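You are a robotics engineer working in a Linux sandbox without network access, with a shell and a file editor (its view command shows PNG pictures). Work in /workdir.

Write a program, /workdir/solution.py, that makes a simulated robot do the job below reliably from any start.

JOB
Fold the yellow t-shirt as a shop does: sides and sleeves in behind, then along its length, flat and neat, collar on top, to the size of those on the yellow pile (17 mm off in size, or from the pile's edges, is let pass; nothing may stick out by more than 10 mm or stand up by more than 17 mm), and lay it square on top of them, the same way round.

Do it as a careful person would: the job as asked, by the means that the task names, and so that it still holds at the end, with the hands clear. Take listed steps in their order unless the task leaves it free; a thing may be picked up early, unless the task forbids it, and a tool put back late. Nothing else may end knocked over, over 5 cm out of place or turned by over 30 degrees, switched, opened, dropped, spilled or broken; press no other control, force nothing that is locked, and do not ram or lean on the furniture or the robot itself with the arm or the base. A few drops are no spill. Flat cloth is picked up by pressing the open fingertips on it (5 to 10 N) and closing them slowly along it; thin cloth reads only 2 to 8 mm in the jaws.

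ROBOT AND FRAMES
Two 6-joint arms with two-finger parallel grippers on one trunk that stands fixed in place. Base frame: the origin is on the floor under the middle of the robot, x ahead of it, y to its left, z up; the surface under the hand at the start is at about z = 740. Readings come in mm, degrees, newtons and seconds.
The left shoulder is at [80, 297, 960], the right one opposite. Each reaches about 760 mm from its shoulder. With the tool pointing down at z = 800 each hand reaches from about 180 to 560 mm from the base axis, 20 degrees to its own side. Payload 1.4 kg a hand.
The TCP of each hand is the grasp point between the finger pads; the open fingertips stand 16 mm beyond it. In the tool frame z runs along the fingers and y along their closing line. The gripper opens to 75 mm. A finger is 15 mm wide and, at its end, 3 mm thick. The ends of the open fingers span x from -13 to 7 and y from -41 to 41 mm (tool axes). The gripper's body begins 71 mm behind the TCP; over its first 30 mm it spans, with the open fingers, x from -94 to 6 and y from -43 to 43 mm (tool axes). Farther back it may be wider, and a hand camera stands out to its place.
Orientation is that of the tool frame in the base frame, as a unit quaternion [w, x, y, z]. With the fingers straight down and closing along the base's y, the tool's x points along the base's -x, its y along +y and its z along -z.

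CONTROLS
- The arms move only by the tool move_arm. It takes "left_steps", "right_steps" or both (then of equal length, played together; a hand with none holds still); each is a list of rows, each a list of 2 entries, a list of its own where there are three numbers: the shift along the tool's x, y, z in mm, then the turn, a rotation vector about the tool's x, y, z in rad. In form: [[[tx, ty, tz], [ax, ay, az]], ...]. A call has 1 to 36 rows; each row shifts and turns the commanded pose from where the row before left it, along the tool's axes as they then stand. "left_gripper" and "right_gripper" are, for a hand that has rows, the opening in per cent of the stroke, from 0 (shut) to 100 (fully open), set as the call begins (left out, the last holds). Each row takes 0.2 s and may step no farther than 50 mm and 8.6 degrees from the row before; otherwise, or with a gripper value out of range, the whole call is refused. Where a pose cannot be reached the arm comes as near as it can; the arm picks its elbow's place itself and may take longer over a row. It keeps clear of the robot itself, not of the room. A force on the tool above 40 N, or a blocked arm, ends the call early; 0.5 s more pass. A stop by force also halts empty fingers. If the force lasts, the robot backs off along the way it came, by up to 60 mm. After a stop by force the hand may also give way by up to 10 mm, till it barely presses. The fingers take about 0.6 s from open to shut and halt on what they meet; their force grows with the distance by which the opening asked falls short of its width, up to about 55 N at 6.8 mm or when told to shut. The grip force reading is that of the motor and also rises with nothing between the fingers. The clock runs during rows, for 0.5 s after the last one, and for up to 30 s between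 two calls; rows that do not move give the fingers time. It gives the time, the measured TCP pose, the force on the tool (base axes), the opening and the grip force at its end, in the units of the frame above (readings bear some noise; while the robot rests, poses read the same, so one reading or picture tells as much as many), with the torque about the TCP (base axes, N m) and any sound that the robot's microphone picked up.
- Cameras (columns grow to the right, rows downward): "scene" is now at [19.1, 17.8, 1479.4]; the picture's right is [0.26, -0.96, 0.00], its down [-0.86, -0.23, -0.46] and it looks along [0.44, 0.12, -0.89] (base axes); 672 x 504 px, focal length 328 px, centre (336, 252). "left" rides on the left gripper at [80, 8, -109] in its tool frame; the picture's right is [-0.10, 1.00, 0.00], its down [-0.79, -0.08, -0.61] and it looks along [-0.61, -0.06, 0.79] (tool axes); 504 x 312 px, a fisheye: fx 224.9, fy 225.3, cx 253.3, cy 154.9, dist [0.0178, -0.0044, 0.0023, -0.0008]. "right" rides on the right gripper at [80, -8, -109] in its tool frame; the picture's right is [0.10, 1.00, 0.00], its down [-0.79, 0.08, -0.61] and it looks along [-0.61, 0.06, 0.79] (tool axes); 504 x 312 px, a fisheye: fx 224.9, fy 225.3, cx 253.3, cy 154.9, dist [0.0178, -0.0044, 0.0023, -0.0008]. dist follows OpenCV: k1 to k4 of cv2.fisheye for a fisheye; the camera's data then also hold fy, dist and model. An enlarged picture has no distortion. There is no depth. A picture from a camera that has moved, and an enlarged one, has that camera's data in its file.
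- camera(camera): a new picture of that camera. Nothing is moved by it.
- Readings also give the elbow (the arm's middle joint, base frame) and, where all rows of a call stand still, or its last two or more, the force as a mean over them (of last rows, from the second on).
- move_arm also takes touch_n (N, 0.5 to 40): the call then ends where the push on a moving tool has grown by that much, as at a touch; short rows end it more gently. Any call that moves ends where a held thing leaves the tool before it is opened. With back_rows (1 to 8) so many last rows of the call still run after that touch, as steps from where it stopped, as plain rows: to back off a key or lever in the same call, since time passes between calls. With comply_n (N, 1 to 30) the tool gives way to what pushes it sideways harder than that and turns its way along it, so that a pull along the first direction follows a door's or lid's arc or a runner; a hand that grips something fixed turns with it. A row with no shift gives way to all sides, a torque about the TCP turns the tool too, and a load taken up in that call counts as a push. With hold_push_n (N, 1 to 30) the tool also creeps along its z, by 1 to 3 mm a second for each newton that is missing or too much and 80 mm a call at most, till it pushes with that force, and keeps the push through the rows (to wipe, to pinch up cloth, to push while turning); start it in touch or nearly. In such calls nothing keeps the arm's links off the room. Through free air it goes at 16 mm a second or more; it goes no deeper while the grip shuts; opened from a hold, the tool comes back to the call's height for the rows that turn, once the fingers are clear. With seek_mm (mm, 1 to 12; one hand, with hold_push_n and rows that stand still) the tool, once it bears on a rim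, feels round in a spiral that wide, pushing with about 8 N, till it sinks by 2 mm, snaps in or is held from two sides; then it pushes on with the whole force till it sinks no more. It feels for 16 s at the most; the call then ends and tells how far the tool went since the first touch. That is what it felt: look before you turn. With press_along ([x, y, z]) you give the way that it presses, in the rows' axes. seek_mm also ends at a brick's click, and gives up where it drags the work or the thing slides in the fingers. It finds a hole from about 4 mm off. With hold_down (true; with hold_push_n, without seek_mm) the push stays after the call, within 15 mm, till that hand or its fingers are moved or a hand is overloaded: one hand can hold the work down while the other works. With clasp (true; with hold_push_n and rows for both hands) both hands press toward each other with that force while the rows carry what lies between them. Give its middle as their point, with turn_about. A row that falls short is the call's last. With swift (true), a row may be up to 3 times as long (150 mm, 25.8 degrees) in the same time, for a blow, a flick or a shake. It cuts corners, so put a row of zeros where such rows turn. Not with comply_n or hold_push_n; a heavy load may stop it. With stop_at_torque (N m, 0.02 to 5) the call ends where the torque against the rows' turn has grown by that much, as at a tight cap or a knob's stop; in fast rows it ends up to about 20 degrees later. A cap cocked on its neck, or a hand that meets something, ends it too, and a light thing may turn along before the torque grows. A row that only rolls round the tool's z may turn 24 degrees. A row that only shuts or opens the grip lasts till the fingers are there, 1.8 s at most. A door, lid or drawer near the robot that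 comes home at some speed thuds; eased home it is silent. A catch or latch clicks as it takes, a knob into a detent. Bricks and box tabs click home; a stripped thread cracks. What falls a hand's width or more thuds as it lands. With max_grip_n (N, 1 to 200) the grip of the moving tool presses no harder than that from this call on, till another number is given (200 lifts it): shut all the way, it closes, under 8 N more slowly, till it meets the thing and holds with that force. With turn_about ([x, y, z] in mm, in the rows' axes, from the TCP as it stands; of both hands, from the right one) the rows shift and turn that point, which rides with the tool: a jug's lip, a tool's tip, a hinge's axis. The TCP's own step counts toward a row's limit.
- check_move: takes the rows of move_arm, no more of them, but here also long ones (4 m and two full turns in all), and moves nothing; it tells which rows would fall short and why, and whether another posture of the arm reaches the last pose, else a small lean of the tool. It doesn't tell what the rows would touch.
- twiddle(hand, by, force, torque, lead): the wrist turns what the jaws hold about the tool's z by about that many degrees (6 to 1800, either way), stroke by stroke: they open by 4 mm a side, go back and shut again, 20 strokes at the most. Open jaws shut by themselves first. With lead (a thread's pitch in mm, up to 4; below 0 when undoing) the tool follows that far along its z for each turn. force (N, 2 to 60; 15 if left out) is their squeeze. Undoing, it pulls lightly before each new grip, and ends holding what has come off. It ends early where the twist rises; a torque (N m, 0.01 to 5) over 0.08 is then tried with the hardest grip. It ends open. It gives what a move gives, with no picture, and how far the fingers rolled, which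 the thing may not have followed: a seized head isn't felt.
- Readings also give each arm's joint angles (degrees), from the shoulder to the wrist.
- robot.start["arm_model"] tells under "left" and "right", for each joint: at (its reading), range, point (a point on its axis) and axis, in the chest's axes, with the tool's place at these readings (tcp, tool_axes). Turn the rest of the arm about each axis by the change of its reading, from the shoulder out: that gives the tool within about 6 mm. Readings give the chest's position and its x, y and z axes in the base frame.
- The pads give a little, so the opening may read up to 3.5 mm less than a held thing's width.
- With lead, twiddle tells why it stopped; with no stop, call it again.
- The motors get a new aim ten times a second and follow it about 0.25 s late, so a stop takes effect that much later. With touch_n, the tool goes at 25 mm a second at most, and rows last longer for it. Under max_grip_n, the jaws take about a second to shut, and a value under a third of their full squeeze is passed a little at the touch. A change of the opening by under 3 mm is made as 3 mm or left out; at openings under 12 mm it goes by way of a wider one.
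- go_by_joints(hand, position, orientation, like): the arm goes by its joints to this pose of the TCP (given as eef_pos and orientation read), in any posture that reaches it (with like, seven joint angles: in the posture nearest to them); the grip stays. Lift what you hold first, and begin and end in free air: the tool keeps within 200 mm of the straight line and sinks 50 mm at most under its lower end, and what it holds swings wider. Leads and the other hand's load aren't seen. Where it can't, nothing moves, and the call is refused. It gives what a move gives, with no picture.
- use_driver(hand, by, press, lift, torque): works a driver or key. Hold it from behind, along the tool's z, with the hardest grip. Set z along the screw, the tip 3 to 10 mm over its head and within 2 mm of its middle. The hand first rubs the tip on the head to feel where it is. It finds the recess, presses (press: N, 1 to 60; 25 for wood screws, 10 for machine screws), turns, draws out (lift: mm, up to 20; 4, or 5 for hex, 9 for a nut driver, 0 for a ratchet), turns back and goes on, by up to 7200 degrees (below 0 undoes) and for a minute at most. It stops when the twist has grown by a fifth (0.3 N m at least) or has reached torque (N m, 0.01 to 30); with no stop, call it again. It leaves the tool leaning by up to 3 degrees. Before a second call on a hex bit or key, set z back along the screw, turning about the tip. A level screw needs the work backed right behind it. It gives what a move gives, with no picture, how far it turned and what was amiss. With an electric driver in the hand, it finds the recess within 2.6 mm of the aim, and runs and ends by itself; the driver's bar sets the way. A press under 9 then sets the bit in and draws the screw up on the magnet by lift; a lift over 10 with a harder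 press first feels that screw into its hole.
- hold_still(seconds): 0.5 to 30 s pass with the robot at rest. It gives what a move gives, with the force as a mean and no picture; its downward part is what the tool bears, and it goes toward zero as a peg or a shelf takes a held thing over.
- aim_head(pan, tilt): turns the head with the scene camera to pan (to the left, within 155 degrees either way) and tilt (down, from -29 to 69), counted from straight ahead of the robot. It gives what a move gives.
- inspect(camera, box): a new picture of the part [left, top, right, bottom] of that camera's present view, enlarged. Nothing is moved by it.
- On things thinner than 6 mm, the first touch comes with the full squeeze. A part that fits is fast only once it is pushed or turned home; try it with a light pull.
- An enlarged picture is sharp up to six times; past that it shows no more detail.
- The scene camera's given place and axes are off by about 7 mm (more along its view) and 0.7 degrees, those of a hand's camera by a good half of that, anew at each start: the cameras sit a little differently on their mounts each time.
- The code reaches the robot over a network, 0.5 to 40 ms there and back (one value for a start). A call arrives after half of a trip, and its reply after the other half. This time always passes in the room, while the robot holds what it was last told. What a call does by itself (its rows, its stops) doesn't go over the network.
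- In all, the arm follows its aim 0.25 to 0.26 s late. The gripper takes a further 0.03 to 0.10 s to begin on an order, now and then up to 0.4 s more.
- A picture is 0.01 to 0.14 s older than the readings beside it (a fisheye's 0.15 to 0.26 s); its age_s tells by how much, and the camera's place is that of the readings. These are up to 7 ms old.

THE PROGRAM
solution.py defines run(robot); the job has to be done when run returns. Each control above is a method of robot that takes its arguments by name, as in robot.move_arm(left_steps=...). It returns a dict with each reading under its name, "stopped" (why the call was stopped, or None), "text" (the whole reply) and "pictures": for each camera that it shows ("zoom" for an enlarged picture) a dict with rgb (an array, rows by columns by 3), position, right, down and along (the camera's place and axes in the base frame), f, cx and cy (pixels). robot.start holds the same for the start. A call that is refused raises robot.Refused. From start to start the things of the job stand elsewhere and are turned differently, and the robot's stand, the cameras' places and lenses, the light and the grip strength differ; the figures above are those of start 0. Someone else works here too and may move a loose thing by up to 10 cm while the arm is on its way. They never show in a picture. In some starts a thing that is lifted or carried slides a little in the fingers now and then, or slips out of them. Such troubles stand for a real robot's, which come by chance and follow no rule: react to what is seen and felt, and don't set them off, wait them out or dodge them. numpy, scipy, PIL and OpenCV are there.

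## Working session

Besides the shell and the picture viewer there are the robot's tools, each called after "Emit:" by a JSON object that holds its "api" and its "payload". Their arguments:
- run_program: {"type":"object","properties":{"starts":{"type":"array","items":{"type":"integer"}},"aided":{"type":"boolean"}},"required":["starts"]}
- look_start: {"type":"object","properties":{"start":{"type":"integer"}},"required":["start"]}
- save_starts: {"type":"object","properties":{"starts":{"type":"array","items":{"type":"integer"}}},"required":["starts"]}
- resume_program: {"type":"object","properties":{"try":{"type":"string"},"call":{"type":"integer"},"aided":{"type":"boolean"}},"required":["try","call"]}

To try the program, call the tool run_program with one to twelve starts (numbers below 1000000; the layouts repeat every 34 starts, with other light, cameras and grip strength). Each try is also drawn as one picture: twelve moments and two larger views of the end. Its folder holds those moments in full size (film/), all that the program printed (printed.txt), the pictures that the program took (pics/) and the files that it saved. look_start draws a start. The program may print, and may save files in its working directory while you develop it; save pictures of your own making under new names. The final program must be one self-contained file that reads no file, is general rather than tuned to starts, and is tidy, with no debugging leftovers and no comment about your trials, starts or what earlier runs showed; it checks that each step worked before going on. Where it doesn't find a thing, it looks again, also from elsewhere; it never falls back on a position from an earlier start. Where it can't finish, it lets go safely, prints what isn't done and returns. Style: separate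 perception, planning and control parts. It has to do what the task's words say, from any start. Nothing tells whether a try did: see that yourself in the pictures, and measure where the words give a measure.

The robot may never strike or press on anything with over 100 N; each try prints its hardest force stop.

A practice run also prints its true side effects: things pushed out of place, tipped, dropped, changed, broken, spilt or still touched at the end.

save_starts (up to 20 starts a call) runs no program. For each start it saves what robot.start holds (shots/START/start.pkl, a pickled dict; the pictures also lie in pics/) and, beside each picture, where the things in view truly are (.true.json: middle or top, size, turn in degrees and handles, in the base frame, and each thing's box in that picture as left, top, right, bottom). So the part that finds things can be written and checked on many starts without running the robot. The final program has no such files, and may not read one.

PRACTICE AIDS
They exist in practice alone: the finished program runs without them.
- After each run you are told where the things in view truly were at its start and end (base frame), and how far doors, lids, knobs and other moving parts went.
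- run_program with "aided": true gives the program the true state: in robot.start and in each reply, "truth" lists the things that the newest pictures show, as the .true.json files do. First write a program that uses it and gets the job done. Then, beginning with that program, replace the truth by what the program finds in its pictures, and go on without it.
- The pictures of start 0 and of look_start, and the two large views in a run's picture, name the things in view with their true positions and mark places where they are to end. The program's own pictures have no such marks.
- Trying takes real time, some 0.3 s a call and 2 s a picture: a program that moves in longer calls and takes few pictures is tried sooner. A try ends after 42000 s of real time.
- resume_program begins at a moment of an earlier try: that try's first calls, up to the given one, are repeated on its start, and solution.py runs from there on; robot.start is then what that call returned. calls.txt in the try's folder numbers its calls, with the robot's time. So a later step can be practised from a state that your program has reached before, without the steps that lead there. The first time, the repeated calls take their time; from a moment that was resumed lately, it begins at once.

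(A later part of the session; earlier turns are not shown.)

```bash
cd /workdir/dev; cat f3.py
```

```text
# ---------------------------------------------------------------- planning: the cloth

PARK = {"left": Goal(np.array([150.0, 540, 1000]), 70, 10, slack=1),
        "right": Goal(np.array([90.0, -540, 1000]), -82, 10, slack=1)}
THINNEST, THICKEST = 0.8, 13.0      # what the jaws read with cloth between them
BOTH_LAYERS = 2.55                  # and at least with the shirt's front and back
GYRATION = 80.0                     # the folded shirt's radius of gyration


def above(xy, height):
    return np.r_[xy, TABLE_Z + height]


@dataclass
class Pinch:
    """How cloth is taken up: the open fingertips press on it at the goal, and close."""
    goal: Goal
    opening: float = 40.0
    scoop: np.ndarray = None        # how the hand shifts while they close, if it is steered then
    least: float = THINNEST         # a thinner hold lacks a layer
    deeper: tuple = (0, 0, 0)       # how the goal shifts after a miss,
    wider: float = 6.0              # and how the opening grows
    thick: bool = False             # the fingers come down on many layers
    clear: tuple = (0, 0, 0)        # the way aside that frees a finger from under them

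    def again(self):
        return replace(self, goal=self.goal.but(self.deeper), opening=self.opening + self.wider,
                       least=0.96 * self.least)


@dataclass
class Hold:
    """A pinch that has taken, and how the hand then stood."""
    pinch: Pinch
    stance: Goal

    @property
    def xy(self):
        return self.stance.tip[:2]

    def finger(self, side):
        """Where the left (side 1) or right (side -1) finger came down."""
        goal = self.pinch.goal
        return goal.tip[:2] + side * self.pinch.opening / 2 * direction(goal.heading + 90)


class Turn:
    """Turns the open shirt on the table, held at the ends of a diagonal, till its collar points to the right."""

    stage = OPEN
    ANGLE, HEIGHT, DIAGONAL, STEPS = -84.0, 6.0, -42.0, 6
    SPOTS = {"left": [(30, 135)], "right": [(362, -165), (325, -205), (280, -185), (230, -135)]}
    LEANS = {"left": 5, "right": 20}

    def __init__(self, shirt, pile, chains):
        self.start, self.end = shirt.frame, self._place(shirt)
        self.frames = self._frames(pile)
        self.pinches = {hand: Pinch(self._easiest_goal(shirt, hand, chains[hand])) for hand in HANDS}
        self.pinches["left"].least = BOTH_LAYERS
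        self.away = [{hand: UP * 55 for hand in HANDS}]

    @classmethod
    def _place(cls, shirt):
        return Frame.through(OPEN_MIDDLE, (np.clip(shirt.frame.put(OPEN_MIDDLE)[0], 470, 490), 165), cls.ANGLE)

    @classmethod
    def is_needed(cls, shirt):
        off = np.linalg.norm(cls._place(shirt).put(OPEN_MIDDLE) - shirt.frame.put(OPEN_MIDDLE))
        return off > 70 or abs(shirt.frame.angle - cls.ANGLE) > 14

    def _frames(self, pile):
        """The shirt's places on its way: it is shifted mostly along the held diagonal, and keeps off the pile."""
        angles = np.linspace(self.start.angle, self.end.angle, self.STEPS + 1)
        ways = direction((angles[1:] + angles[:-1]) / 2 + self.DIAGONAL).T
        ease = [np.outer(way, way) + 0.12 * np.eye(2) for way in ways]
        rim, edge = cKDTree(along_outline(pile.put(rectangle(-6, 223, 95)), 10)), along_outline(OPEN_OUTLINE, 10)
        frames, middle = [self.start], self.start.put(OPEN_MIDDLE)
        for i, angle in enumerate(angles[1:-1]):
            middle = middle + ease[i] @ np.linalg.solve(sum(ease[i:]), self.end.put(OPEN_MIDDLE) - middle)
            places = [Frame.through(OPEN_MIDDLE, middle + (0, aside), angle) for aside in range(0, 121, 6)]
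            frames.append(next((frame for frame in places if rim.query(frame.put(edge))[0].min() > 30), places[-1]))
            middle = frames[-1].put(OPEN_MIDDLE)
        return frames + [self.end]

    def _way(self, goal):
        """The goals of a hand that starts at this one."""
        spot = self.start.local(goal.tip[:2])
        return [Goal(above(frame.put(spot), self.HEIGHT), goal.heading + frame.angle - self.start.angle, goal.lean,
                     slack=0.6 * (frame is not self.start)) for frame in self.frames]

    def _easiest_goal(self, shirt, hand, chain):
        options = []
        for spot in self.SPOTS[hand]:
            goals = [Goal(above(shirt.at(spot), 2), heading, self.LEANS[hand]) for heading in range(-100, 141, 20)]
            options.append(min(((chain.cost(self._way(goal)[::3]), goal) for goal in goals), key=lambda x: x[0]))
            note(f"  hold {hand} {spot} cost {options[-1][0]:.0f} heading {options[-1][1].heading}")
            if options[-1][0] < 25:
                break
        return min(options, key=lambda option: option[0])[1]

    def route(self, holds):
        ways = [self._way(replace(holds[hand].pinch.goal, tip=holds[hand].stance.tip)) for hand in HANDS]
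        return [dict(zip(HANDS, goals)) for goals in zip(*ways)]


class Flip:
    """Lifts the shirt by the line of its first fold and lays it on its face, so that this side falls on its back."""

    stage, end = FLAPPED, Frame.through(OPEN_MIDDLE, (530, 70), -135)
    SPOTS = {"left": (26, -96), "right": (394, -99)}
    STRETCH, LEAN = 16.0, 12.0
    LAYING = ((362, 380), (362, 352), (300, 320), (215, 240), (45, 42))      # how far short of the end, and how high

    def __init__(self, shirt):
        self.start, self.aim = shirt.frame, self.end.moved((0, -27))      # the hanging cloth lands beyond the aim
        self.pinches = {hand: Pinch(Goal(above(shirt.at(spot), 2), self.start.angle + 180, self.LEAN),
                                    least=BOTH_LAYERS, deeper=np.r_[3 * SIDE[hand] * self.start.u, 0])
                        for hand, spot in self.SPOTS.items()}
        self.away = [{hand: np.r_[12 * self.end.v, 55] for hand in HANDS}]

    def _line(self, holds, frame, height, slack=1.0):
        """Both hands on the fold's line of a shirt in this frame, holding it taut."""
        span = np.linalg.norm(holds["left"].xy - holds["right"].xy) + self.STRETCH
        spots = {"left": (26, 92), "right": (26 + span, 96)}
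        return {hand: Goal(above(frame.put(spot), height), frame.angle + 180, self.LEAN, slack=slack)
                for hand, spot in spots.items()}

    def rise(self, holds):
        low, top = self.start.moved((0, -152)), self.aim.moved((0, -self.LAYING[0][0]))
        route = [{hand: hold.pinch.goal.but(np.r_[20 * self.start.v, 60], slack=0.5) for hand, hold in holds.items()}]
        for shift, turn, height in (0.15, 0.1, 190), (0.5, 0.5, 310), (1, 1, self.LAYING[0][1]):
            middle = (1 - shift) * low.put(OPEN_MIDDLE) + shift * top.put(OPEN_MIDDLE)
            frame = Frame.through(OPEN_MIDDLE, middle, (1 - turn) * low.angle + turn * top.angle)
            route.append(self._line(holds, frame, height))
        return route

    def descent(self, holds):
        route = [self._line(holds, self.aim.moved((0, -short)), height) for short, height in self.LAYING[1:]]
        return route + [self._line(holds, self.aim, 14, 0.5)]


class SideFold:
    """Folds the second side and its sleeve over the shirt's back, to the width of the pile."""

    stage = STRIP
    WIDTHS, LENGTH = (183, 192), 400      # at the hem, and this far from it
    RIM = {"left": (16, -164.5), "right": (322, -251)}      # the hem's corner and the sleeve's end
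    INSIDE, OPENING = 28.0, 42.0
    DROPS = {"left": 24.0, "right": 50.0}      # the heights at which they are let go
    RELEASE = {"left": 50.0, "right": 68.0}

    def __init__(self, shirt):
        self.start = start = shirt.frame
        self.far_edge = shirt.side_edge(start, 1, (10, self.LENGTH))
        u = np.array([0, self.LENGTH])
        hem, chest = start.at(u, np.polyval(line_fit(*self.far_edge), u) - self.WIDTHS)
        self.line = Frame(hem, start.angle + wrap(bearing(chest - hem) - start.angle))
        self.end = self.line.moved((0, FOLDED_WIDTH / 2))
        tips = {hand: above(shirt.at(spot) + (self.INSIDE - self.OPENING / 2) * start.v, 2)
                for hand, spot in self.RIM.items()}
        self.pinches = {
            "left": Pinch(Goal(tips["left"], start.angle + 180, 8), self.OPENING, deeper=np.r_[4 * start.v, 0]),
            "right": Pinch(Goal(tips["right"], start.angle + 180, 8, -2.5), self.OPENING, least=1.85,
                           deeper=np.r_[10 * start.v, 0])}
        self.away = [{hand: np.r_[12 * start.v, 50] for hand in HANDS}]

    def _drawn_by(self, now, u):
        """How far closing the fingers has drawn the shirt toward them."""
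        along, edge = now.side_edge(self.start, 1, (10, self.LENGTH))
        change = edge - np.interp(along, *self.far_edge)
        sound = np.abs(change) < 40
        note(f"  far edge moved {change[::43]}")
        return np.clip(np.polyval(line_fit(along[sound], change[sound]), u), -28, 5) if sound.sum() > 200 else 0.0

    def _arc(self, hold, drop, now):
        u, v = self.line.local(hold.finger(-1))
        radius, drawn = max(-v, 35), self._drawn_by(now, u)
        for share in 0.14, 0.32, 0.52, 0.72, 0.88, 1:
            angle = share * (np.pi - np.arcsin((drop - 18) / radius))
            height = 8 + 10 * share + (0.8 + 0.2 * share ** 3) * radius * np.sin(angle)
            height = max(height, drop + 5) if 0.5 < share < 1 else height
            across = drawn - radius * np.cos(angle) - 3 * share - (self.OPENING / 2 + drawn) * (1 - share) ** 3
            yield replace(hold.pinch.goal, tip=above(self.line.at(u, across), height), tilt=0, slack=0.4)

    def route(self, holds, now):
        arcs = [self._arc(holds[hand], self.DROPS[hand], now) for hand in HANDS]
        return [dict(zip(HANDS, goals)) for goals in zip(*arcs)]


class LengthFold:
    """Lifts the collar end by the shoulders, draws the shirt to where there is room, and lays it over on the hem."""

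    stage = PACKET
    LENGTH, DROP, RELEASE = 238.0, 55.0, 68.0      # the length along the cloth, which the bend shortens
    INSIDE, OPENING = 42.0, 54.0
    DRAWN_TO, TRAIL = np.array([220.0, -50.0]), 240.0
    SLACK = {"left": 14.0, "right": -6.0}          # how far beyond the inner finger the cloth is in effect held
    ASIDE, SPREAD = 3.0, 4.0                       # how far right of its aim the collar end lands; how taut it is held
    # The way over: the share of the distance past the fold, the height, how the end points, and its swing aside.
    LAYING = ((-0.2, 178, 85, 0), (0.2, 165, 110, 0), (0.62, 125, 135, 0), (0.9, 80, 160, 0), (1, DROP, 180, 0))

    def __init__(self, strip):
        self.start, self.fold = strip.frame, strip.length - self.LENGTH
        self.end = self._folded(self.start)
        self.across, self.pinches, self.held = {}, {}, {}
        stances = {"left": (4, 33, 6, TABLE_Z), "right": (3, 25, -3, TABLE_Z + 36)}
        for hand, (height, lean, tilt, floor) in stances.items():
            side = -SIDE[hand]
            self.across[hand] = v = np.median(strip.sides[side][1][-35:-5]) - 17.5 * side
            tip = above(self.start.at(np.interp(v, *strip.collar_end) - self.INSIDE + self.OPENING / 2, v), height)
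            self.pinches[hand] = Pinch(Goal(tip, wrap(self.start.angle - 90 * side), lean, tilt, 0.02, floor), self.OPENING,
                                       scoop=np.r_[-14 * self.start.u, -2] * (hand == "left"), least=2.15,
                                       deeper=np.r_[-5 * self.start.u - 4 * side * self.start.v, 0])

    def _folded(self, hem):
        return Frame(hem.at(self.fold, 0), wrap(hem.angle + 180))

    @property
    def away(self):
        return [{hand: np.r_[10 * self.end.u + 12 * SIDE[hand] * self.end.v, 45] for hand in HANDS}]

    def _pair(self, frame, u, height, rise, spread=4.0, tilt=0.0):
        """Both hands on the collar end, which is at u in the frame and points up at the angle `rise`."""
        goals, middle = {}, np.mean(list(self.held.values()))
        for hand, pinch in self.pinches.items():
            ahead, up = (self.held[hand] - middle) * direction(rise)
            tip = above(frame.at(u + ahead, self.across[hand] - SIDE[hand] * spread), height + up)
            goals[hand] = replace(pinch.goal, tip=tip, heading=pinch.goal.heading + wrap(frame.angle - self.start.angle),
                                  tilt=tilt * SIDE[hand], slack=0.3)
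        return goals

    def draw(self, holds):
        """The route to where there is room, and the frame in which the hem's half is then expected."""
        self.held = {hand: self.start.local(hold.finger(SIDE[hand]))[0] + self.SLACK[hand]
                     for hand, hold in holds.items()}
        held = np.mean(list(self.held.values()))
        route = [self._pair(self.start, held + 20, 30, 10, 1, 3), self._pair(self.start, held + 34, 150, 40, tilt=3)]
        lifted = self.start.at(held + 34, 0)
        way = self.DRAWN_TO - lifted
        off = np.radians(wrap(self.start.angle - bearing(way)))
        for share in 0.33, 0.67, 1:
            swing = 2 * np.arctan(np.tan(off / 2) * np.exp(-share * np.linalg.norm(way) / self.TRAIL)) - off
            frame = Frame(lifted + share * way, self.start.angle + np.degrees(swing))
            route.append(self._pair(frame, 0, 150 + 35 * share, 50, tilt=3))
        return route, frame.moved((95 - held, 0))

    def lay(self, hem):
        """The route that lays the collar end over on the hem's half, which lies in this frame."""
        self.end = self._folded(hem)
        radius = np.mean(list(self.held.values())) - self.fold
        last = np.sqrt(radius ** 2 - (self.DROP - 25) ** 2)
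        aim = hem.moved((0, self.ASIDE))
        route = [self._pair(aim, hem.local(self.DRAWN_TO)[0] - 12, 180, 60)]
        return route + [self._pair(aim.moved((0, 0), -swing, (self.fold, 0)), self.fold - share * last, height, rise, self.SPREAD)
                        for share, height, rise, swing in self.LAYING]


class EdgePull:
    """Pulls the folded shirt with the right hand, which holds all layers of its left (1) or right (-1) side."""

    stage = PACKET
    OPENING, OUTSIDE, RELEASE = 54.0, 11.0, 30.0
    ON_TABLE, ON_PILE = (TABLE_Z, 14, 14), (PILE_TOP_Z + 3, 6, 22)      # ground, tilt, scoop

    def __init__(self, packet, start, end, side, at, on_pile):
        """One finger comes down on the cloth; the other, beside it and lower, slides under it as the jaws close."""
        self.start, self.end, self.side = start, end, side
        self.ground, tilt, scoop = self.ON_PILE if on_pile else self.ON_TABLE
        half, rise = (self.OPENING / 2 + np.array([0, 3])) * direction(tilt)
        tip = np.r_[start.at(at, packet.side_at(side, at) - side * (half - self.OUTSIDE)), self.ground + rise]
        self.pinches = {"right": Pinch(Goal(tip, start.angle, 10, -side * tilt, floor=self.ground + 36), self.OPENING,
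                                       scoop=np.r_[-side * scoop * start.v, 0.7 * (2 - rise)], least=4.3,
                                       deeper=np.r_[2 * side * start.v, 0] * on_pile, wider=4 * on_pile, thick=True,
                                       clear=np.r_[30 * side * start.v, 0])}
        self.away = [{"right": np.r_[side * out * end.v, up]} for out, up in ((10, 25), (48, 80))]

    def _holding(self, hold, xy, z, angle, tilt):
        """The hand's goal while the held edge runs at this angle."""
        heading = hold.stance.heading + angle - self.start.angle
        return {"right": Goal(np.r_[xy, z], heading, hold.stance.lean, -self.side * tilt, floor=self.ground + 16, firm=1)}


def arc_frame(start, end, share):
    """The frame that far along the one steady curve which leads from start to end."""
    turn, chord = wrap(end.angle - start.angle), end.origin - start.origin
    length = share * np.linalg.norm(chord) * np.sinc(share * turn / 360) / np.sinc(turn / 360)
    return Frame(start.origin + length * direction(bearing(chord) + turn * (share - 1) / 2), start.angle + share * turn)


class Slide(EdgePull):
    """Pulls the folded shirt along one steady curve, low over the table or the pile."""

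    def __init__(self, packet, start, end, side, at, on_pile):
        super().__init__(packet, start, end, side, at, on_pile)
        self.lift, self.tilt, self.step = (10, 10, 10) if on_pile else (21, 18, 24)

    def route(self, hold):
        grip, z = self.start.local(hold.xy), hold.stance.tip[2] + self.lift
        count = int(np.linalg.norm(self.end.put(grip) - hold.xy) / self.step) + 1
        frames = [arc_frame(self.start, self.end, share) for share in np.linspace(0, 1, count + 1)]
        heights = [z] * count + [min(z, hold.stance.tip[2] + 13)]
        return [self._holding(hold, frame.put(grip), height, frame.angle, self.tilt) for frame, height in zip(frames, heights)]


@dataclass
class Corner:
    """A corner on the folded shirt's right side to tow it by; all in the shirt's frame."""
    grip: tuple         # where it is held
    sag: tuple          # the hanging cloth comes to lie as if it were held this far from there
    tail: tuple         # the corner across from it
    span: float         # the length of the hanging cloth between the two
    swing: float        # how far the shirt turns as the corner is lifted
    aside: tuple        # how far beside the shirt's place the tow aims
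    drag: float         # how far it draws the pile's top shirt to the right
    parallax: tuple     # how far the print of the held shirt seems to lie off
    sense: int          # -1 mirrors the ways
    cost: float

    def near_tail(self, u, v):
        return (np.abs(u - self.tail[0]) < 75) & (v > 10)

    def lifted(self, frame):
        return frame.moved((0, 0), self.swing, self.grip)


FOLD_CORNER = Corner((50, -70), (-17, 9), (200, 68), 213, 0, (-6, -2), 1, (5, 1.5), 1, 0)
COLLAR_CORNER = Corner((158, -68), (12, -14), (25, 68), 195, 10, (2, 1), 7, (-3, -12), -1, 3.5)


class Steering:
    """Finds the hand's path onto the pile along which the tail, following like a trailer, comes to its place too."""

    HEIGHTS = (14, 26, 40, 58, 280, 330, 410), (58, 76, 96, 100, 100, 76, 24)      # by the distance left
    SHARES = np.linspace(0, 1, 25)
    BOWS = np.array([(a, b) for a in np.arange(-150, 151, 15.0) for b in np.arange(-180, 91, 10.0)])

    def __init__(self, end, corner, grip, base):
        grip = np.add(grip, corner.sag)
        self.goal, self.tail_goal, self.sense, self.base = end.put(grip), end.put(corner.tail), corner.sense, base
        self.length, self.diagonal = corner.span, bearing(corner.tail - grip)
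        self.back = direction(end.angle + self.diagonal)

    def left(self, hand):
        return np.linalg.norm(hand - self.goal, axis=-1)

    def trail(self, paths, tail, drift=1):
        """Where the tail is at each point of the hand's paths. The lifted corner makes it drift to one side."""
        tails, left = [np.broadcast_to(tail, paths[:, 0].shape)], self.left(paths[:, 1:])
        rise = np.interp(left, *self.HEIGHTS) - np.interp(left, (15, 190), (52, -18))
        reaches = np.sqrt(self.length ** 2 - rise ** 2)
        steps = np.linalg.norm(np.diff(paths, axis=1), axis=2)
        turns = drift * self.sense * np.interp(left, (170, 210), (-2.5, -12)) * steps / reaches
        for hand, reach, turn in zip(paths.swapaxes(0, 1)[1:], reaches.T, turns.T):
            way = tails[-1] - hand
            tails.append(hand + (np.minimum(reach, np.linalg.norm(way, axis=1)) * direction(bearing(way) + turn)).T)
        return np.stack(tails, 1)

    def steer(self, hand, tail):
        """The best of many bowed paths, and its cost. A pull too far off the diagonal would crease the shirt."""
        s, chord = self.SHARES[:, None], self.goal - hand
        bows = self.BOWS * min(np.linalg.norm(chord) / 250, 1) ** 0.5
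        offsets = 3 * s * (1 - s) * (bows[:, None, :1] * (1 - s) + bows[:, None, 1:] * s)
        paths = hand + s * chord + offsets * direction(bearing(chord) - 90 * self.sense)
        tails, steps = self.trail(paths, tail), np.diff(paths, axis=1)
        slip = self.sense * wrap(bearing(steps) - bearing(paths - tails)[:, :-1])
        allowed = np.interp(self.left(paths[:, 1:]), (10, 50), (5, 30))
        strain = ((slip + 8) / 22) ** 2 + ((slip - np.clip(slip, -32, allowed)) / 6) ** 2
        overreach = np.maximum(np.linalg.norm(paths - self.base, axis=2).max(1) - 575, 0)
        miss = (tails[:, -1] - self.tail_goal) @ (self.back[::-1] * (-1, 1))
        costs = (miss / 3.5) ** 2 + (strain * np.linalg.norm(steps, axis=2)).sum(1) / 150 + (overreach / 8) ** 2
        probe(self, miss=miss[costs.argmin()], slip=slip[costs.argmin(), ::4], bows=bows[costs.argmin()], over=overreach[costs.argmin()])
        return paths[costs.argmin()], float(costs.min())


class Tow(EdgePull):
    """Draws the folded shirt onto the pile by a corner, lifted high enough not to push the pile along."""

    LOOKS, LAST = (210, 165, 125, 90), (58, 40, 26, 14)      # distances left: for looks at the tail, and at the end

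    def __init__(self, packet, start, place, corner, base, on_pile):
        super().__init__(packet, start, place.moved(corner.aside), -1, corner.grip[0], on_pile)
        self.corner, self.base = corner, base
        self.hold, self.steering, self.angle = None, None, start.angle

    def _goal(self, xy, height):
        return self._holding(self.hold, xy, TABLE_Z + height, self.angle, np.interp(height, (24, 58), (18, 24)))

    def begin(self, hold):
        """The route that lifts the corner, and the distances left at which the legs of the tow end."""
        self.hold, grip = hold, self.start.local(hold.xy)
        self.steering = Steering(self.end, self.corner, grip, self.base)
        hand = self.start.put(grip + self.corner.sag)
        left = self.steering.left(hand)
        heights = hold.stance.tip[2] - TABLE_Z + 15, np.interp(left, *Steering.HEIGHTS)
        note(f"  tow grip {grip} left {left:.0f} turn {self.end.angle - self.start.angle:.0f} clamp {hold.stance.heading - self.start.angle:.0f} {hold.stance.lean:.0f}")
        onward = hand + 8 * direction(self.start.angle + self.steering.diagonal + 180)
        return ([self._goal(hand, heights[0]), self._goal(onward, max(heights))],
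                [look for look in self.LOOKS if look < left - 30] + [self.LAST[-1]])

    def leg(self, hand, shirt, until):
        """The route till this distance is left, and the frame in which the tail is then expected."""
        steering, tail = self.steering, shirt.put(self.corner.tail)
        path, cost = steering.steer(hand, tail)
        note(f"  leg to {until} hand {self.end.local(hand) - self.end.local(steering.goal)} tail {self.end.local(tail) - self.corner.tail} dist {np.linalg.norm(tail - hand):.0f} cost {cost:.1f} {steering.probe}")
        left = np.minimum.accumulate(steering.left(path))
        tails = steering.trail(path[None], tail)[0]
        swing = np.unwrap(bearing(steering.trail(path[None], tail, drift=0)[0] - path), period=360)
        swing -= swing[0]
        angles = self.angle + swing + steering.SHARES * wrap(self.end.angle - self.angle - swing[-1])
        first = max(until, self.LAST[0])
        marks = np.r_[np.linspace(left[0], first, int(max(left[0] - first, 0) / 24) + 2)[1:], self.LAST[1:]]
        route = []
        for mark in marks[(marks >= until) & (marks < max(left[0], until + 1))]:
            *points, self.angle = (np.interp(-mark, -left, values) for values in (*path.T, *tails.T, angles))
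            hand, tail = np.reshape(points, (2, 2))
            route.append(self._goal(hand, np.interp(mark, *Steering.HEIGHTS)))
        angle = self.angle + wrap(bearing(tail - hand) - steering.diagonal - self.angle)
        return route, Frame.through(self.corner.tail, tail, angle)

    def lying(self, hand):
        """The shirt's frame if it was let go with the hand here."""
        return Frame.through(self.corner.grip, hand, self.angle)

    def finish(self, hand, printed):
        """The last pull along the diagonal, by what the print (if it was seen) shows to be missing."""
        way = -direction(self.steering.diagonal)
        off = offset(printed, self.end)[0] - self.corner.parallax if printed else -self.LAST[-1] * way
        length = np.clip(-(off * way) @ (2, 1) / (way ** 2 @ (2, 1)), 0, 35)
        note(f"  finish off {off} pull {length:.0f}")
        return [self._goal(hand + length * rotated(way, self.end.angle), Steering.HEIGHTS[1][0])]


def gap_between(a, b):
    """The room between two folded shirts, below zero where they overlap."""
    rim = a.put(along_outline(PACKET.outline, 10))
    beyond = np.abs(b.local(rim) - FOLDED_MIDDLE) - (FOLDED_LENGTH / 2, FOLDED_WIDTH / 2)
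    return np.where(beyond.max(1) < 0, beyond.max(1), np.linalg.norm(np.maximum(beyond, 0), axis=1)).min()


def pull_point(start, end, v=-55.0):
    """Where along the line v the folded shirt has to be pulled to follow the steady curve from start to end."""
    turn, chord = wrap(end.angle - start.angle), end.put(FOLDED_MIDDLE) - start.put(FOLDED_MIDDLE)
    ahead, aside = direction(bearing(chord) - start.angle - turn / 2)
    lever = GYRATION ** 2 * np.radians(turn) / (np.linalg.norm(chord) + 1e-6)
    return FOLDED_MIDDLE[0] + lever * aside + (v + lever * ahead) * ahead / min(aside, -0.05)


def tow_starts(start, place, corner, goal):
    """Frames close beside the pile that the folded shirt can be slid to; `goal` is where the corner has to go."""
    for turn in range(-10, 46, 5):
        for way in range(-60, 11, 7):
            for distance in range(200, 400, 10):
                frame = Frame.through(corner.grip, goal + distance * direction(place.angle + 90 + corner.sense * way),
                                      place.angle + corner.sense * turn)
                passing = (gap_between(arc_frame(start, frame, share), place) > 14 for share in (0.7, 0.8, 0.9))
                if gap_between(frame, place) > 22 and all(passing):
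                    yield frame
                    break


def plan_approach(packet, place, base, eagerness):
    """The tow to this place on the pile, or the slide that has to come before it. Eagerness counts for the tow."""
    options, start = [], packet.frame
    for corner in FOLD_CORNER, COLLAR_CORNER:
        steering = Steering(place.moved(corner.aside), corner, corner.grip, base)

        def tow_cost(frame):
            return corner.cost + steering.steer(frame.put(corner.grip), corner.lifted(frame).put(corner.tail))[1]

        options.append((tow_cost(start) - eagerness, Tow(packet, start, place, corner, base, False)))
        note(f"  direct {corner.sense} {options[-1][0]:.1f}")
        for frame in tow_starts(start, place, corner, steering.goal):
            wanted = pull_point(start, frame)
            at = np.clip(wanted, 45, 160)
            reaches = np.linalg.norm(frame.put([(at, -55), corner.grip]) - base, axis=1)
            overreach = (np.maximum(reaches - (600, 530), 0) / (15, 30)) ** 2
            near_robot = max(230 - frame.put(PACKET.outline)[:, 0].min(), 0)
            cost = tow_cost(frame) + overreach.sum() + near_robot / 10 + min(abs(wanted - at) / 15, 4)
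            options.append((cost, Slide(packet, start, frame, -1, at, False)))
            probe(options[-1][1], corner=corner.sense, at=at, cost=cost, **steering.probe)
    return min(options, key=lambda option: option[0])[1]


def misfit(shift, turn):
    """How far the folded shirt's ends and sides lie from the pile's, if it is off by this shift and turn."""
    return np.abs(shift) + 0.45 * np.multiply.outer(np.abs(np.radians(turn)), (FOLDED_WIDTH, FOLDED_LENGTH))


def offset(frame, place):
    """The shift of the folded shirt's middle from its place, and its turn."""
    return place.local(frame.put(FOLDED_MIDDLE)) - FOLDED_MIDDLE, wrap(frame.angle - place.angle)


def plan_nudge(packet, start, place, give=5.0):
    """The short slide on the pile that best squares the shirt up. The held edge gives before the rest follows."""
    (shift, turn), lengths, options = offset(start, place), np.arange(0, 61.0), []
    for side in 1, -1:
        for at in range(50, 171, 5):
            lever = np.array([at - FOLDED_MIDDLE[0], 60 * side])
            for slant in np.linspace(0, 1, 6):
                way = direction(90 * side + slant * wrap(bearing(lever) - 90 * side))
                spin = np.degrees(lever[0] * way[1] - lever[1] * way[0]) / GYRATION ** 2
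                costs = np.linalg.norm(misfit(shift + lengths[:, None] * way, turn + spin * lengths), 4, axis=1)
                best = (costs + 0.03 * lengths).argmin()
                end = start.moved((lengths[best] + give) * way, lengths[best] * spin, FOLDED_MIDDLE)
                options.append((costs[best] + 0.03 * lengths[best], end, side, at))
    return Slide(packet, start, *min(options, key=lambda option: option[0])[1:], True)


def place_on(pile, packet):
    """The frame in which the folded shirt lies square on the pile."""
    return Frame.through((packet.length / 2, 0), pile.put(PILE_MIDDLE), pile.angle)


def plan_overlook(pile, chain):
    """The goal from which the right hand's camera sees all of the pile between the open fingers."""
    goal = Goal(np.r_[pile.at(65, -18), PILE_TOP_Z + 185], pile.angle, -10, slack=0.3)
    lean = chain.goal(chain.solve(goal)[0], goal).lean
    return goal.but(np.r_[-np.clip(3 * (lean - goal.lean), 0, 70) * pile.u, 0])
```

```bash
cd /workdir/dev; cat f4.py
```

```text
# ---------------------------------------------------------------- control

FRICTION = np.radians([0.33, 1.0, 1.15, 1.85, 1.2, 1.5])     # how far each joint trails its command
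STIFFNESS = np.array([80, 80, 80, 10, 10, 10.0])              # N m for each radian that a joint is held back
FINGER_POINT = np.array([5.5, 2.5, 16.0])                     # a shut finger's point as the hand's camera sees it
ROW_MM, ROW_RAD, CALL_ROWS, STROKE = 48.0, np.radians(8.3), 13, 75.0


class Arm:
    """One arm: what it was told, what it reads, and what pictures and touches say about its true place."""

    def __init__(self, start, hand):
        self.hand, self.chain = hand, Chain(start, hand)
        # The errors of the joints (6), of the base's place (2), and of the camera's place (3) and turn (3).
        self.errors, self.seen_at = np.zeros(14), None
        self.doubt = np.diag(np.r_[np.radians([0.9, 1.5, 1.5, 2.2, 1.6, 2.3]), 6, 6, 4, 4, 5, [0.006] * 3] ** 2)
        self.read(start)
        self.goal = Goal(np.zeros(3), 0.0)
        self.halted()

    def read(self, reply):
        self.reading = {"position": reply[self.hand + "_eef_pos"], "orientation": reply[self.hand + "_orientation"],
                        "like": reply[self.hand + "_joint angles"]}
        self.joints = np.radians(self.reading["like"])[Chain.JOINTS]
        self.push = reply[self.hand + "_contact_force"][2]
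        self.opening = reply[self.hand + "_opening"]

    def halted(self):
        """The measured pose has become the commanded one."""
        self.command = np.array(self.reading["position"]), quaternion_matrix(self.reading["orientation"])
        self.lead, self.goal = np.zeros(6), self.stance

    @property
    def q(self):
        """The joints as they truly stand."""
        return self.joints + self.errors[:6]

    @property
    def tip(self):
        return self.chain.tip(self.q)

    @property
    def stance(self):
        return self.chain.goal(self.q, self.goal)

    def is_near(self, q):
        turn = Rot.from_matrix(self.chain.forward(q)[1].T @ self.chain.forward(self.q)[1]).magnitude()
        return np.linalg.norm(self.chain.tip(q) - self.tip) < 18 and turn < np.radians(8)

    def friction(self, q):
        """The friction grows at shoulder and elbow with the reach."""
        beyond = max(np.linalg.norm(self.chain.tip(q)[:2] - self.chain.base) - 200, 0)
        return FRICTION * (1 + beyond * np.array([0, 0.0027, 0.0004, 0, 0, 0]))

    def bend(self, q, load):
        """How far the command must lie beyond this posture for the fingertips to press down with the load."""
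        tcp, tool, points, axes = self.chain.forward(q)
        return cross(axes, tcp + tool @ TIP - points) @ UP * -load / 1000 / STIFFNESS

    def commands(self, postures, load):
        """The joint angles to command so that the joints, for all their friction, pass through these postures."""
        now, lead, commands = self.q, self.lead, []
        for q in postures:
            way, band = q - now, self.friction(q)
            moves = np.abs(way) > np.radians(0.13)
            keeps = (lead * way > 0) & (np.abs(np.abs(lead) / band - 1.1) < 0.5) & (len(postures) <= 4)
            lead = np.where(moves & ~keeps, np.sign(way) * band, lead)
            now = np.where(moves, q, now)
            commands.append(now - self.errors[:6] + lead + self.bend(now, load))
        return commands

    def arrived(self, command, joints, load):
        """A call has ended with this commanded pose, made from these joint angles."""
        band = 1.6 * self.friction(self.q)
        self.command, self.lead = command, np.clip(joints - self.joints - self.bend(self.q, load), -band, band)

    def _true_pose(self, errors):
        return self.chain.forward(self.joints + errors[:6], np.r_[errors[6:8], 0])[:2]

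    def true_camera(self, camera, errors=None):
        """The hand's camera where it truly is, if the arm has these errors."""
        errors = self.errors if errors is None else errors
        (read_tcp, read_tool), (tcp, tool) = self.chain.forward(self.joints)[:2], self._true_pose(errors)
        true = copy.copy(camera)
        true.position = tcp + tool @ (read_tool.T @ (camera.position - read_tcp) + errors[8:11])
        true.axes = tool @ Rot.from_rotvec(errors[11:]).as_matrix() @ read_tool.T @ camera.axes
        return true

    def believe(self, errors, doubt):
        self.errors, self.doubt = errors, (doubt + doubt.T) / 2
        self.chain.shift, self.chain.offsets = np.r_[errors[6:8], 0], errors[:6]

    def _slopes(self, measure):
        steps = np.diag(np.sqrt(np.diag(self.doubt)) * 0.01)
        return np.array([(measure(self.errors + step) - measure(self.errors)) / step.sum() for step in steps]).T

    def _learn(self, measure, seen, noise):
        """A Kalman step, unless what was seen is past belief."""
        slopes, news = self._slopes(measure), seen - measure(self.errors)
        spread = slopes @ self.doubt @ slopes.T + noise ** 2 * np.eye(len(news))
        if news @ np.linalg.solve(spread, news) < 25:
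            gain = self.doubt @ slopes.T @ np.linalg.inv(spread)
            self.believe(self.errors + gain @ news, self.doubt - gain @ slopes @ self.doubt)

    def learn_touch(self, z):
        """The fingertips rest on something at height z."""
        note(f"  {self.hand} touch: off {self.tip[2] - z:.1f}")
        self._learn(lambda errors: self.chain.tip(self.joints + errors[:6])[2:], z, 2.5)

    def learn_fingers(self, camera):
        """How the camera sits on its mount, from where it sees the points of the empty fingers."""
        for side in -1, 1:
            def pixel(errors):
                tcp, tool = self._true_pose(errors)
                point = (FINGER_POINT + (0, self.opening / 2, 0)) * (1, side, 1)
                return self.true_camera(camera, errors).project(tcp + tool @ point)

            seen = fingertip_pixel(camera, pixel(self.errors))
            if seen is not None:
                self._learn(pixel, seen, 1.5)

    def learn_place(self, camera, field, z):
        """Where the arm truly is, from cloth edges that the scene camera has mapped. False if they don't match."""
        if self.seen_at is not None:
            moved = min(np.abs(self.joints - self.seen_at).max() / 0.4, 1.0)
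            self.doubt = self.doubt + np.diag([np.radians(0.08 + 0.25 * moved) ** 2] * 6 + [0] * 8)
        pivot, true = self.tip, self.true_camera(camera)

        def move(errors):
            other = self.true_camera(camera, errors)
            turn = other.axes @ true.axes.T
            return np.r_[other.position - pivot - turn @ (true.position - pivot), Rot.from_matrix(turn).as_rotvec()]

        slopes = self._slopes(move)
        prior = slopes @ self.doubt @ slopes.T
        change, posterior, agree = register(true, field, z, prior, pivot)
        note(f"  {self.hand} sees: change {change[:3]} {np.degrees(change[3:])} share {agree.mean():.2f} n {agree.sum()} surprise {change @ np.linalg.solve(prior, change):.0f}")
        if agree.mean() < 0.15 or agree.sum() < 80 or change @ np.linalg.solve(prior, change) > 70:
            return False
        gain = self.doubt @ slopes.T @ np.linalg.inv(prior)
        self.believe(self.errors + gain @ change, self.doubt - gain @ (prior - posterior) @ gain.T)
        self.seen_at = self.joints
        return True


class Motion:
    """Moves both arms together. Openings (mm) and loads (N) are given as {hand: value}."""

    def __init__(self, robot):
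        self.robot = robot
        self.arms = {hand: Arm(robot.start, hand) for hand in HANDS}
        self.chains = {hand: arm.chain for hand, arm in self.arms.items()}

    def _read(self, reply):
        for arm in self.arms.values():
            arm.read(reply)
        probe(self, t=reply["t"])

    def settle(self, hands):
        """Command the measured pose, so that it is known again what the arms are told."""
        for hand in hands:
            reading = {name: [float(x) for x in value] for name, value in self.arms[hand].reading.items()}
            try:
                self._read(self.robot.go_by_joints(hand=hand, **reading))
            except self.robot.Refused as refusal:
                note(f"  settle refused {refusal}")
                self._read(self.robot.hold_still(seconds=0.5))
            self.arms[hand].halted()

    def _call(self, rows, openings=None, **options):
        """One call with these rows for each hand. False if it was stopped or fell short."""
        options.update({hand + "_steps": steps for hand, steps in rows.items()})
        options.update({hand + "_gripper": 100 * openings[hand] / STROKE for hand in rows if openings})
        try:
            reply = self.robot.move_arm(**options)
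        except self.robot.Refused as refusal:
            self._read(self.robot.hold_still(seconds=0.5))
            self.settle(rows)
            raise Setback(f"a move was refused ({refusal})") from refusal
        self._read(reply)
        if reply["stopped"]:
            note(f"  STOP {reply['stopped']}")
            for arm in self.arms.values():
                arm.halted()
        elif any("hand out of reach" in name for name in reply):
            note(f"  SHORT {[(k[:5], v) for k, v in reply.items() if 'out of reach' in k]}")
            self.settle(rows)
        else:
            return True
        return False

    def _rows(self, commands):
        """Rows of {hand: (step, pose after it, joint angles aimed at)} that pass through the commands."""
        rows, last = [], {hand: self.arms[hand].command for hand in commands}
        for aims in zip(*commands.values()):
            steps = {}
            for hand, joints in zip(commands, aims):
                (place, tool), (tcp, axes) = last[hand], self.chains[hand].forward(joints)[:2]
                steps[hand] = tcp - place, Rot.from_matrix(tool.T @ axes).as_rotvec(), joints
            parts = 1 + int(max(max(np.linalg.norm(shift) / ROW_MM, np.linalg.norm(turn) / ROW_RAD)
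                                for shift, turn, _ in steps.values()))
            for _ in range(parts):
                rows.append({})
                for hand, (shift, turn, joints) in steps.items():
                    place, tool = last[hand]
                    last[hand] = place + shift / parts, tool @ Rot.from_rotvec(turn / parts).as_matrix()
                    rows[-1][hand] = [(tool.T @ shift / parts).tolist(), (turn / parts).tolist()], last[hand], joints
        return rows

    def follow(self, postures, openings=None, rest=0, loads=None):
        """Play lists of true postures, and then rest for so many rows. False if that ended early."""
        loads = loads or dict.fromkeys(postures, 0.0)
        rows = self._rows({hand: self.arms[hand].commands(way + way[-1:] * rest, loads[hand])
                           for hand, way in postures.items()})
        calls = -(-len(rows) // CALL_ROWS)
        for i in range(calls):
            part = rows[i * len(rows) // calls:(i + 1) * len(rows) // calls]
            if not self._call({hand: [row[hand][0] for row in part] for hand in postures}, openings):
                return False
            for hand in postures:
                self.arms[hand].arrived(*part[-1][hand][1:], loads[hand])
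        return True

    def _arrive(self, postures, openings, rest):
        """Follow the postures through free air. False if the arms haven't come to the last ones."""
        if not self.follow(postures, openings, rest):
            return False
        astray = [hand for hand, way in postures.items() if not self.arms[hand].is_near(way[-1])]
        if astray: note(f"  ASTRAY {[(h, self.arms[h].tip - self.chains[h].tip(postures[h][-1])) for h in astray]}")
        self.settle(astray)
        return not astray

    def _goal_rows(self, route, step):
        rows, starts = [], {hand: self.arms[hand].goal for hand in route[0]}
        for ends in route:
            count = max(starts[hand].rows_to(ends[hand], step) for hand in ends)
            rows += [{hand: starts[hand].toward(ends[hand], i / count) for hand in ends} for i in range(1, count + 1)]
            starts = ends
        return rows

    def _postures(self, rows, caution=0):
        postures, now = {hand: [] for hand in rows[0]}, {hand: arm.q for hand, arm in self.arms.items()}
        for row in rows:
            now = solve_both(self.chains, row, now, True, caution)
            for hand in row:
                postures[hand].append(now[hand])
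        return postures

    def _aim_at(self, goals):
        for hand, goal in goals.items():
            self.arms[hand].goal = goal

    def nearest(self, rows):
        """Which of the {hand: goal} the fingertips are nearest to."""
        return np.argmin([sum(np.linalg.norm(goal.tip - self.arms[hand].tip) for hand, goal in row.items()) for row in rows])

    def glide(self, route, step, openings=None, check=lambda: None):
        """Move the fingertips through a list of {hand: goal} in straight lines, at `step` mm a row."""
        rows = self._goal_rows(route, step)
        for caution in range(3):
            arrived = self._arrive(self._postures(rows, caution), openings, 0)
            check()
            if arrived:
                break
            rows = rows[self.nearest(rows):]
        if max(np.linalg.norm(goal.tip - self.arms[hand].tip) for hand, goal in route[-1].items()) > 35:
            raise Setback("an arm didn't get where it should")
        self._aim_at(route[-1])

    def feel(self, goals, step, **options):
        """A straight move that is meant to end in touch, and so may end early."""
        self.follow(self._postures(self._goal_rows([goals], step)), **options)
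        self._aim_at(goals)

    def _swing(self, ends, clear=850.0):
        """Postures that lead by the joints to these, with the fingertips kept high on the way."""
        count, postures = 2, {}
        for hand, end in ends.items():
            poses = [self.chains[hand].forward(q)[:2] for q in np.linspace(self.arms[hand].q, end, 9)]
            for (a, a_axes), (b, b_axes) in zip(poses, poses[1:]):
                rows = max(np.linalg.norm(b - a) / 40, Rot.from_matrix(a_axes.T @ b_axes).magnitude() / 0.125)
                count = max(count, int(np.ceil(8 * rows)))
        for hand, end in ends.items():
            arm, chain, postures[hand] = self.arms[hand], self.chains[hand], []
            for i, q in enumerate(np.linspace(arm.q, end, count + 1)[1:-1], 1):
                goal = chain.goal(q, Goal(arm.tip, 0.0, slack=0.3))
                height = min(clear, arm.tip[2] + 25 * i, chain.tip(end)[2] + 25 * (count - i))
                postures[hand].append(chain.solve(goal.but(UP * max(height - goal.tip[2], 0)), q)[0])
            postures[hand].append(end)
        return postures

    def gap(self, postures):
        return ball_gaps(*(arm.chain.balls(postures.get(hand, arm.q)) for hand, arm in self.arms.items())).min()

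    def _safest_order(self, ends):
        """Both arms together, or one after the other where that keeps them farther apart."""
        def merit(order):
            postures, least = {}, 40.0
            for hands in order:
                for share in np.linspace(0.1, 1, 10):
                    postures.update({hand: (1 - share) * self.arms[hand].q + share * ends[hand] for hand in hands})
                    least = min(least, self.gap(postures))
            return least - 5 * len(order)

        in_turn = [[(hand,), (OTHER[hand],)] for hand in ends if OTHER[hand] in ends]
        return max([[tuple(ends)]] + in_turn, key=merit)

    def travel(self, goals, openings=None, rest=0):
        """Take the empty hands to the goals."""
        for caution in range(3):
            ends = solve_both(self.chains, goals, {hand: arm.q for hand, arm in self.arms.items() if hand not in goals},
                              caution=caution)
            order = self._safest_order({hand: ends[hand] for hand in goals})
            if all(self._arrive(self._swing({hand: ends[hand] for hand in hands}), openings, rest * (hands is order[-1]))
                   for hands in order):
                return self._aim_at(goals)
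        raise Setback("an arm didn't get where it should")

    def bear(self, loads):
        """Press straight down, from where the fingertips rest."""
        for hand, load in loads.items():
            arm = self.arms[hand]
            arm.lead = np.clip(arm.bend(arm.q, load), -arm.friction(arm.q) / 2, arm.friction(arm.q) / 2)
        self.follow({hand: [self.arms[hand].q] for hand in loads}, loads=loads)

    def grip(self, openings, **options):
        """Set the jaws and leave the arms as they are."""
        self._call({hand: [[[0, 0, 0], [0, 0, 0]]] for hand in openings}, openings, **options)


class Hands:
    """Takes cloth up, carries it and lets go of it."""

    LOAD, SQUEEZE = 7.0, 40.0

    def __init__(self, robot):
        self.robot, self.motion = robot, Motion(robot)
        self.arms, self.chains = self.motion.arms, self.motion.chains
        self.way = []      # the goals passed since the cloth was taken up

    def park(self):
        self.motion.travel(PARK)
        self.motion.settle(HANDS)

    def picture(self, hand):
        return Camera(self.robot.camera(camera=hand)["pictures"][hand])

    def hover(self, pinches):
        self.motion.travel({hand: pinch.goal.but(UP * (70 + 10 * pinch.thick)) for hand, pinch in pinches.items()},
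                           {hand: pinch.opening for hand, pinch in pinches.items()}, rest=2)

    def find_bearings(self, hand, field, z):
        """Match what the hand sees with the distance field of the cloth's edge; if need be from higher up.

        Gives the last picture. An arm that finds no match goes by what it has seen elsewhere.
        """
        arm = self.arms[hand]
        for attempt in range(3):
            if attempt:
                self.motion.travel({hand: arm.goal.but(UP * 45, slack=0.5)}, rest=2)
            camera = self.picture(hand)
            arm.learn_fingers(camera)
            if arm.learn_place(camera, field, z):
                break
        if arm.seen_at is None:
            raise Setback("a hand doesn't see the cloth where it should be")
        return arm.true_camera(camera)

    def _press(self, pinches, load):
        """Lower the open fingertips till they touch, and press."""
        goals = {hand: pinch.goal for hand, pinch in pinches.items()}
        for depth in 2, 7, 12, 17:
            self.motion.feel({hand: goal.but(-UP * depth) for hand, goal in goals.items()}, 9.5)
            goals = {hand: goal for hand, goal in goals.items()
                     if self.arms[hand].push < 5 and self.arms[hand].tip[2] < goal.tip[2] - depth + 5}
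            if not goals:
                break
        self.motion.bear(dict.fromkeys(pinches, load))
        weak = [hand for hand in pinches if self.arms[hand].push < 0.8 * self.LOAD]
        if weak:
            self.motion.bear(dict.fromkeys(weak, load))
        state(self.motion, f"press {depth} {weak}", pinches)
        for hand, pinch in pinches.items():
            arm, goal = self.arms[hand], pinch.goal
            if not pinch.thick and abs(arm.tip[2] - goal.tip[2]) < 14:
                arm.learn_touch(max(goal.tip[2] + 1, TABLE_Z + (arm.opening / 2 + 3) * abs(direction(goal.tilt)[1])))
            arm.goal = replace(goal, tip=arm.tip) if pinch.scoop is None else arm.stance

    def _close(self, pinches):
        shut, scoops = dict.fromkeys(pinches, 0.0), [np.linalg.norm(0 if p.scoop is None else p.scoop) for p in pinches.values()]
        if not any(scoops):
            return self.motion.grip(shut, max_grip_n=self.SQUEEZE)
        rows = 3 + any(pinch.thick for pinch in pinches.values())
        self.motion.feel({hand: self.arms[hand].goal.but(pinch.scoop) for hand, pinch in pinches.items()}, max(scoops) / rows,
                         openings=shut, rest=7 - rows, loads=dict.fromkeys(pinches, self.LOAD))

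    def pinch(self, pinches):
        """Take the cloth up from over the goals, trying again where a hand misses it. Gives {hand: hold}."""
        holds = {}
        for attempt in range(2 if any(pinch.thick for pinch in pinches.values()) else 4):
            self.motion.glide([{hand: pinch.goal.but(UP * (26 + 10 * pinch.thick)) for hand, pinch in pinches.items()}], 15,
                              {hand: pinch.opening for hand, pinch in pinches.items()})
            self._press(pinches, self.LOAD + attempt)
            peek(self, pinches)
            self._close(pinches)
            peek(self, pinches)
            note("  landed " + str({h: ((self.arms[h].tip - p.goal.tip).round(1), self.arms[h].opening, self.arms[h].push) for h, p in pinches.items()}))
            holds.update({hand: Hold(pinch, self.arms[hand].stance) for hand, pinch in pinches.items()
                          if pinch.least < self.arms[hand].opening < THICKEST})
            pinches = {hand: pinch.again() for hand, pinch in pinches.items() if hand not in holds}
            if not pinches:
                self.way = [{hand: self.arms[hand].goal for hand in holds}]
                return holds
            note("  MISSED " + str(list(pinches)))
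            self.motion.grip(dict.fromkeys(pinches, 26.0))
            self.motion.glide([{hand: pinch.goal.but(UP * 48 + pinch.clear) for hand, pinch in pinches.items()}], 20)
        raise Setback("the cloth can't be taken up")

    def _check_hold(self):
        if any(self.arms[hand].opening < THINNEST for hand in self.way[0]):
            raise Setback("the cloth has slipped out of the fingers")

    def carry(self, route, step):
        self.way += route
        self.motion.glide(route, step, check=self._check_hold)

    def release(self, away, openings=None):
        """Open the jaws, and leave by a list of {hand: shift from here}."""
        state(self.motion, "laid", away[0])
        self.way = []
        self.motion.grip(openings or dict.fromkeys(away[0], 40.0))
        self.motion.glide([{hand: self.arms[hand].goal.but(shift, slack=0.5) for hand, shift in row.items()} for row in away], 19)

    def put_back(self):
        """Let go of whatever is held: what hangs from two hands is first taken back the way it came."""
        way, self.way = self.way, []
        held = [hand for hand, arm in self.arms.items() if arm.opening < THICKEST]
        if way and len(way[0]) > 1 and max(arm.tip[2] for arm in self.arms.values()) > TABLE_Z + 70:
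            back = way[self.motion.nearest(way)::-1]
            self.motion.glide(back[:-1] + [{hand: goal.but(UP * 15) for hand, goal in way[0].items()}], 25)
        if held:
            self.release([dict.fromkeys(held, UP * 70)])


class Overlook:
    """Looks down on the pile with the right hand's camera, always from one place, so that its errors cancel."""

    def __init__(self, hands, mapped, packet):
        """`mapped` is the pile's frame as the scene camera has it."""
        self.hands, self.arm, self.mapped = hands, hands.arms["right"], mapped
        self.goal = plan_overlook(mapped, self.arm.chain)
        self._go()
        camera = hands.find_bearings("right", GRID.distance(GRID.fill(mapped.put(PILE_OUTLINE))), PILE_RIM_Z)
        self.goal, self.bearings = self.arm.goal, (self.arm.errors, self.arm.doubt)
        view = View(camera, PILE_RIM_Z)
        self.bare = GRID.distance(view.cloth & GRID.fill(mapped.put(rectangle(-25, 255, 120))))
        self.pile = find_pile(view, packet.frame.put(PACKET.outline)) or mapped
        shot("bare", camera, mapped=mapped, pile=self.pile, packet=packet)

    def _go(self):
        self.hands.motion.travel({"right": self.goal}, {"right": STROKE}, rest=2)

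    def recall(self):
        """Go by the errors that the arm has over the pile."""
        self.arm.believe(*self.bearings)

    def find(self, packet, guess):
        """The frame of the folded shirt on the pile, or None."""
        self.recall()
        self._go()
        camera = self.arm.true_camera(self.hands.picture("right"))
        found = packet.find_on_pile(camera, self.bare, guess)
        shot("survey", camera, guess=guess, found=found, pile=self.pile, packet=packet)
        return found
```

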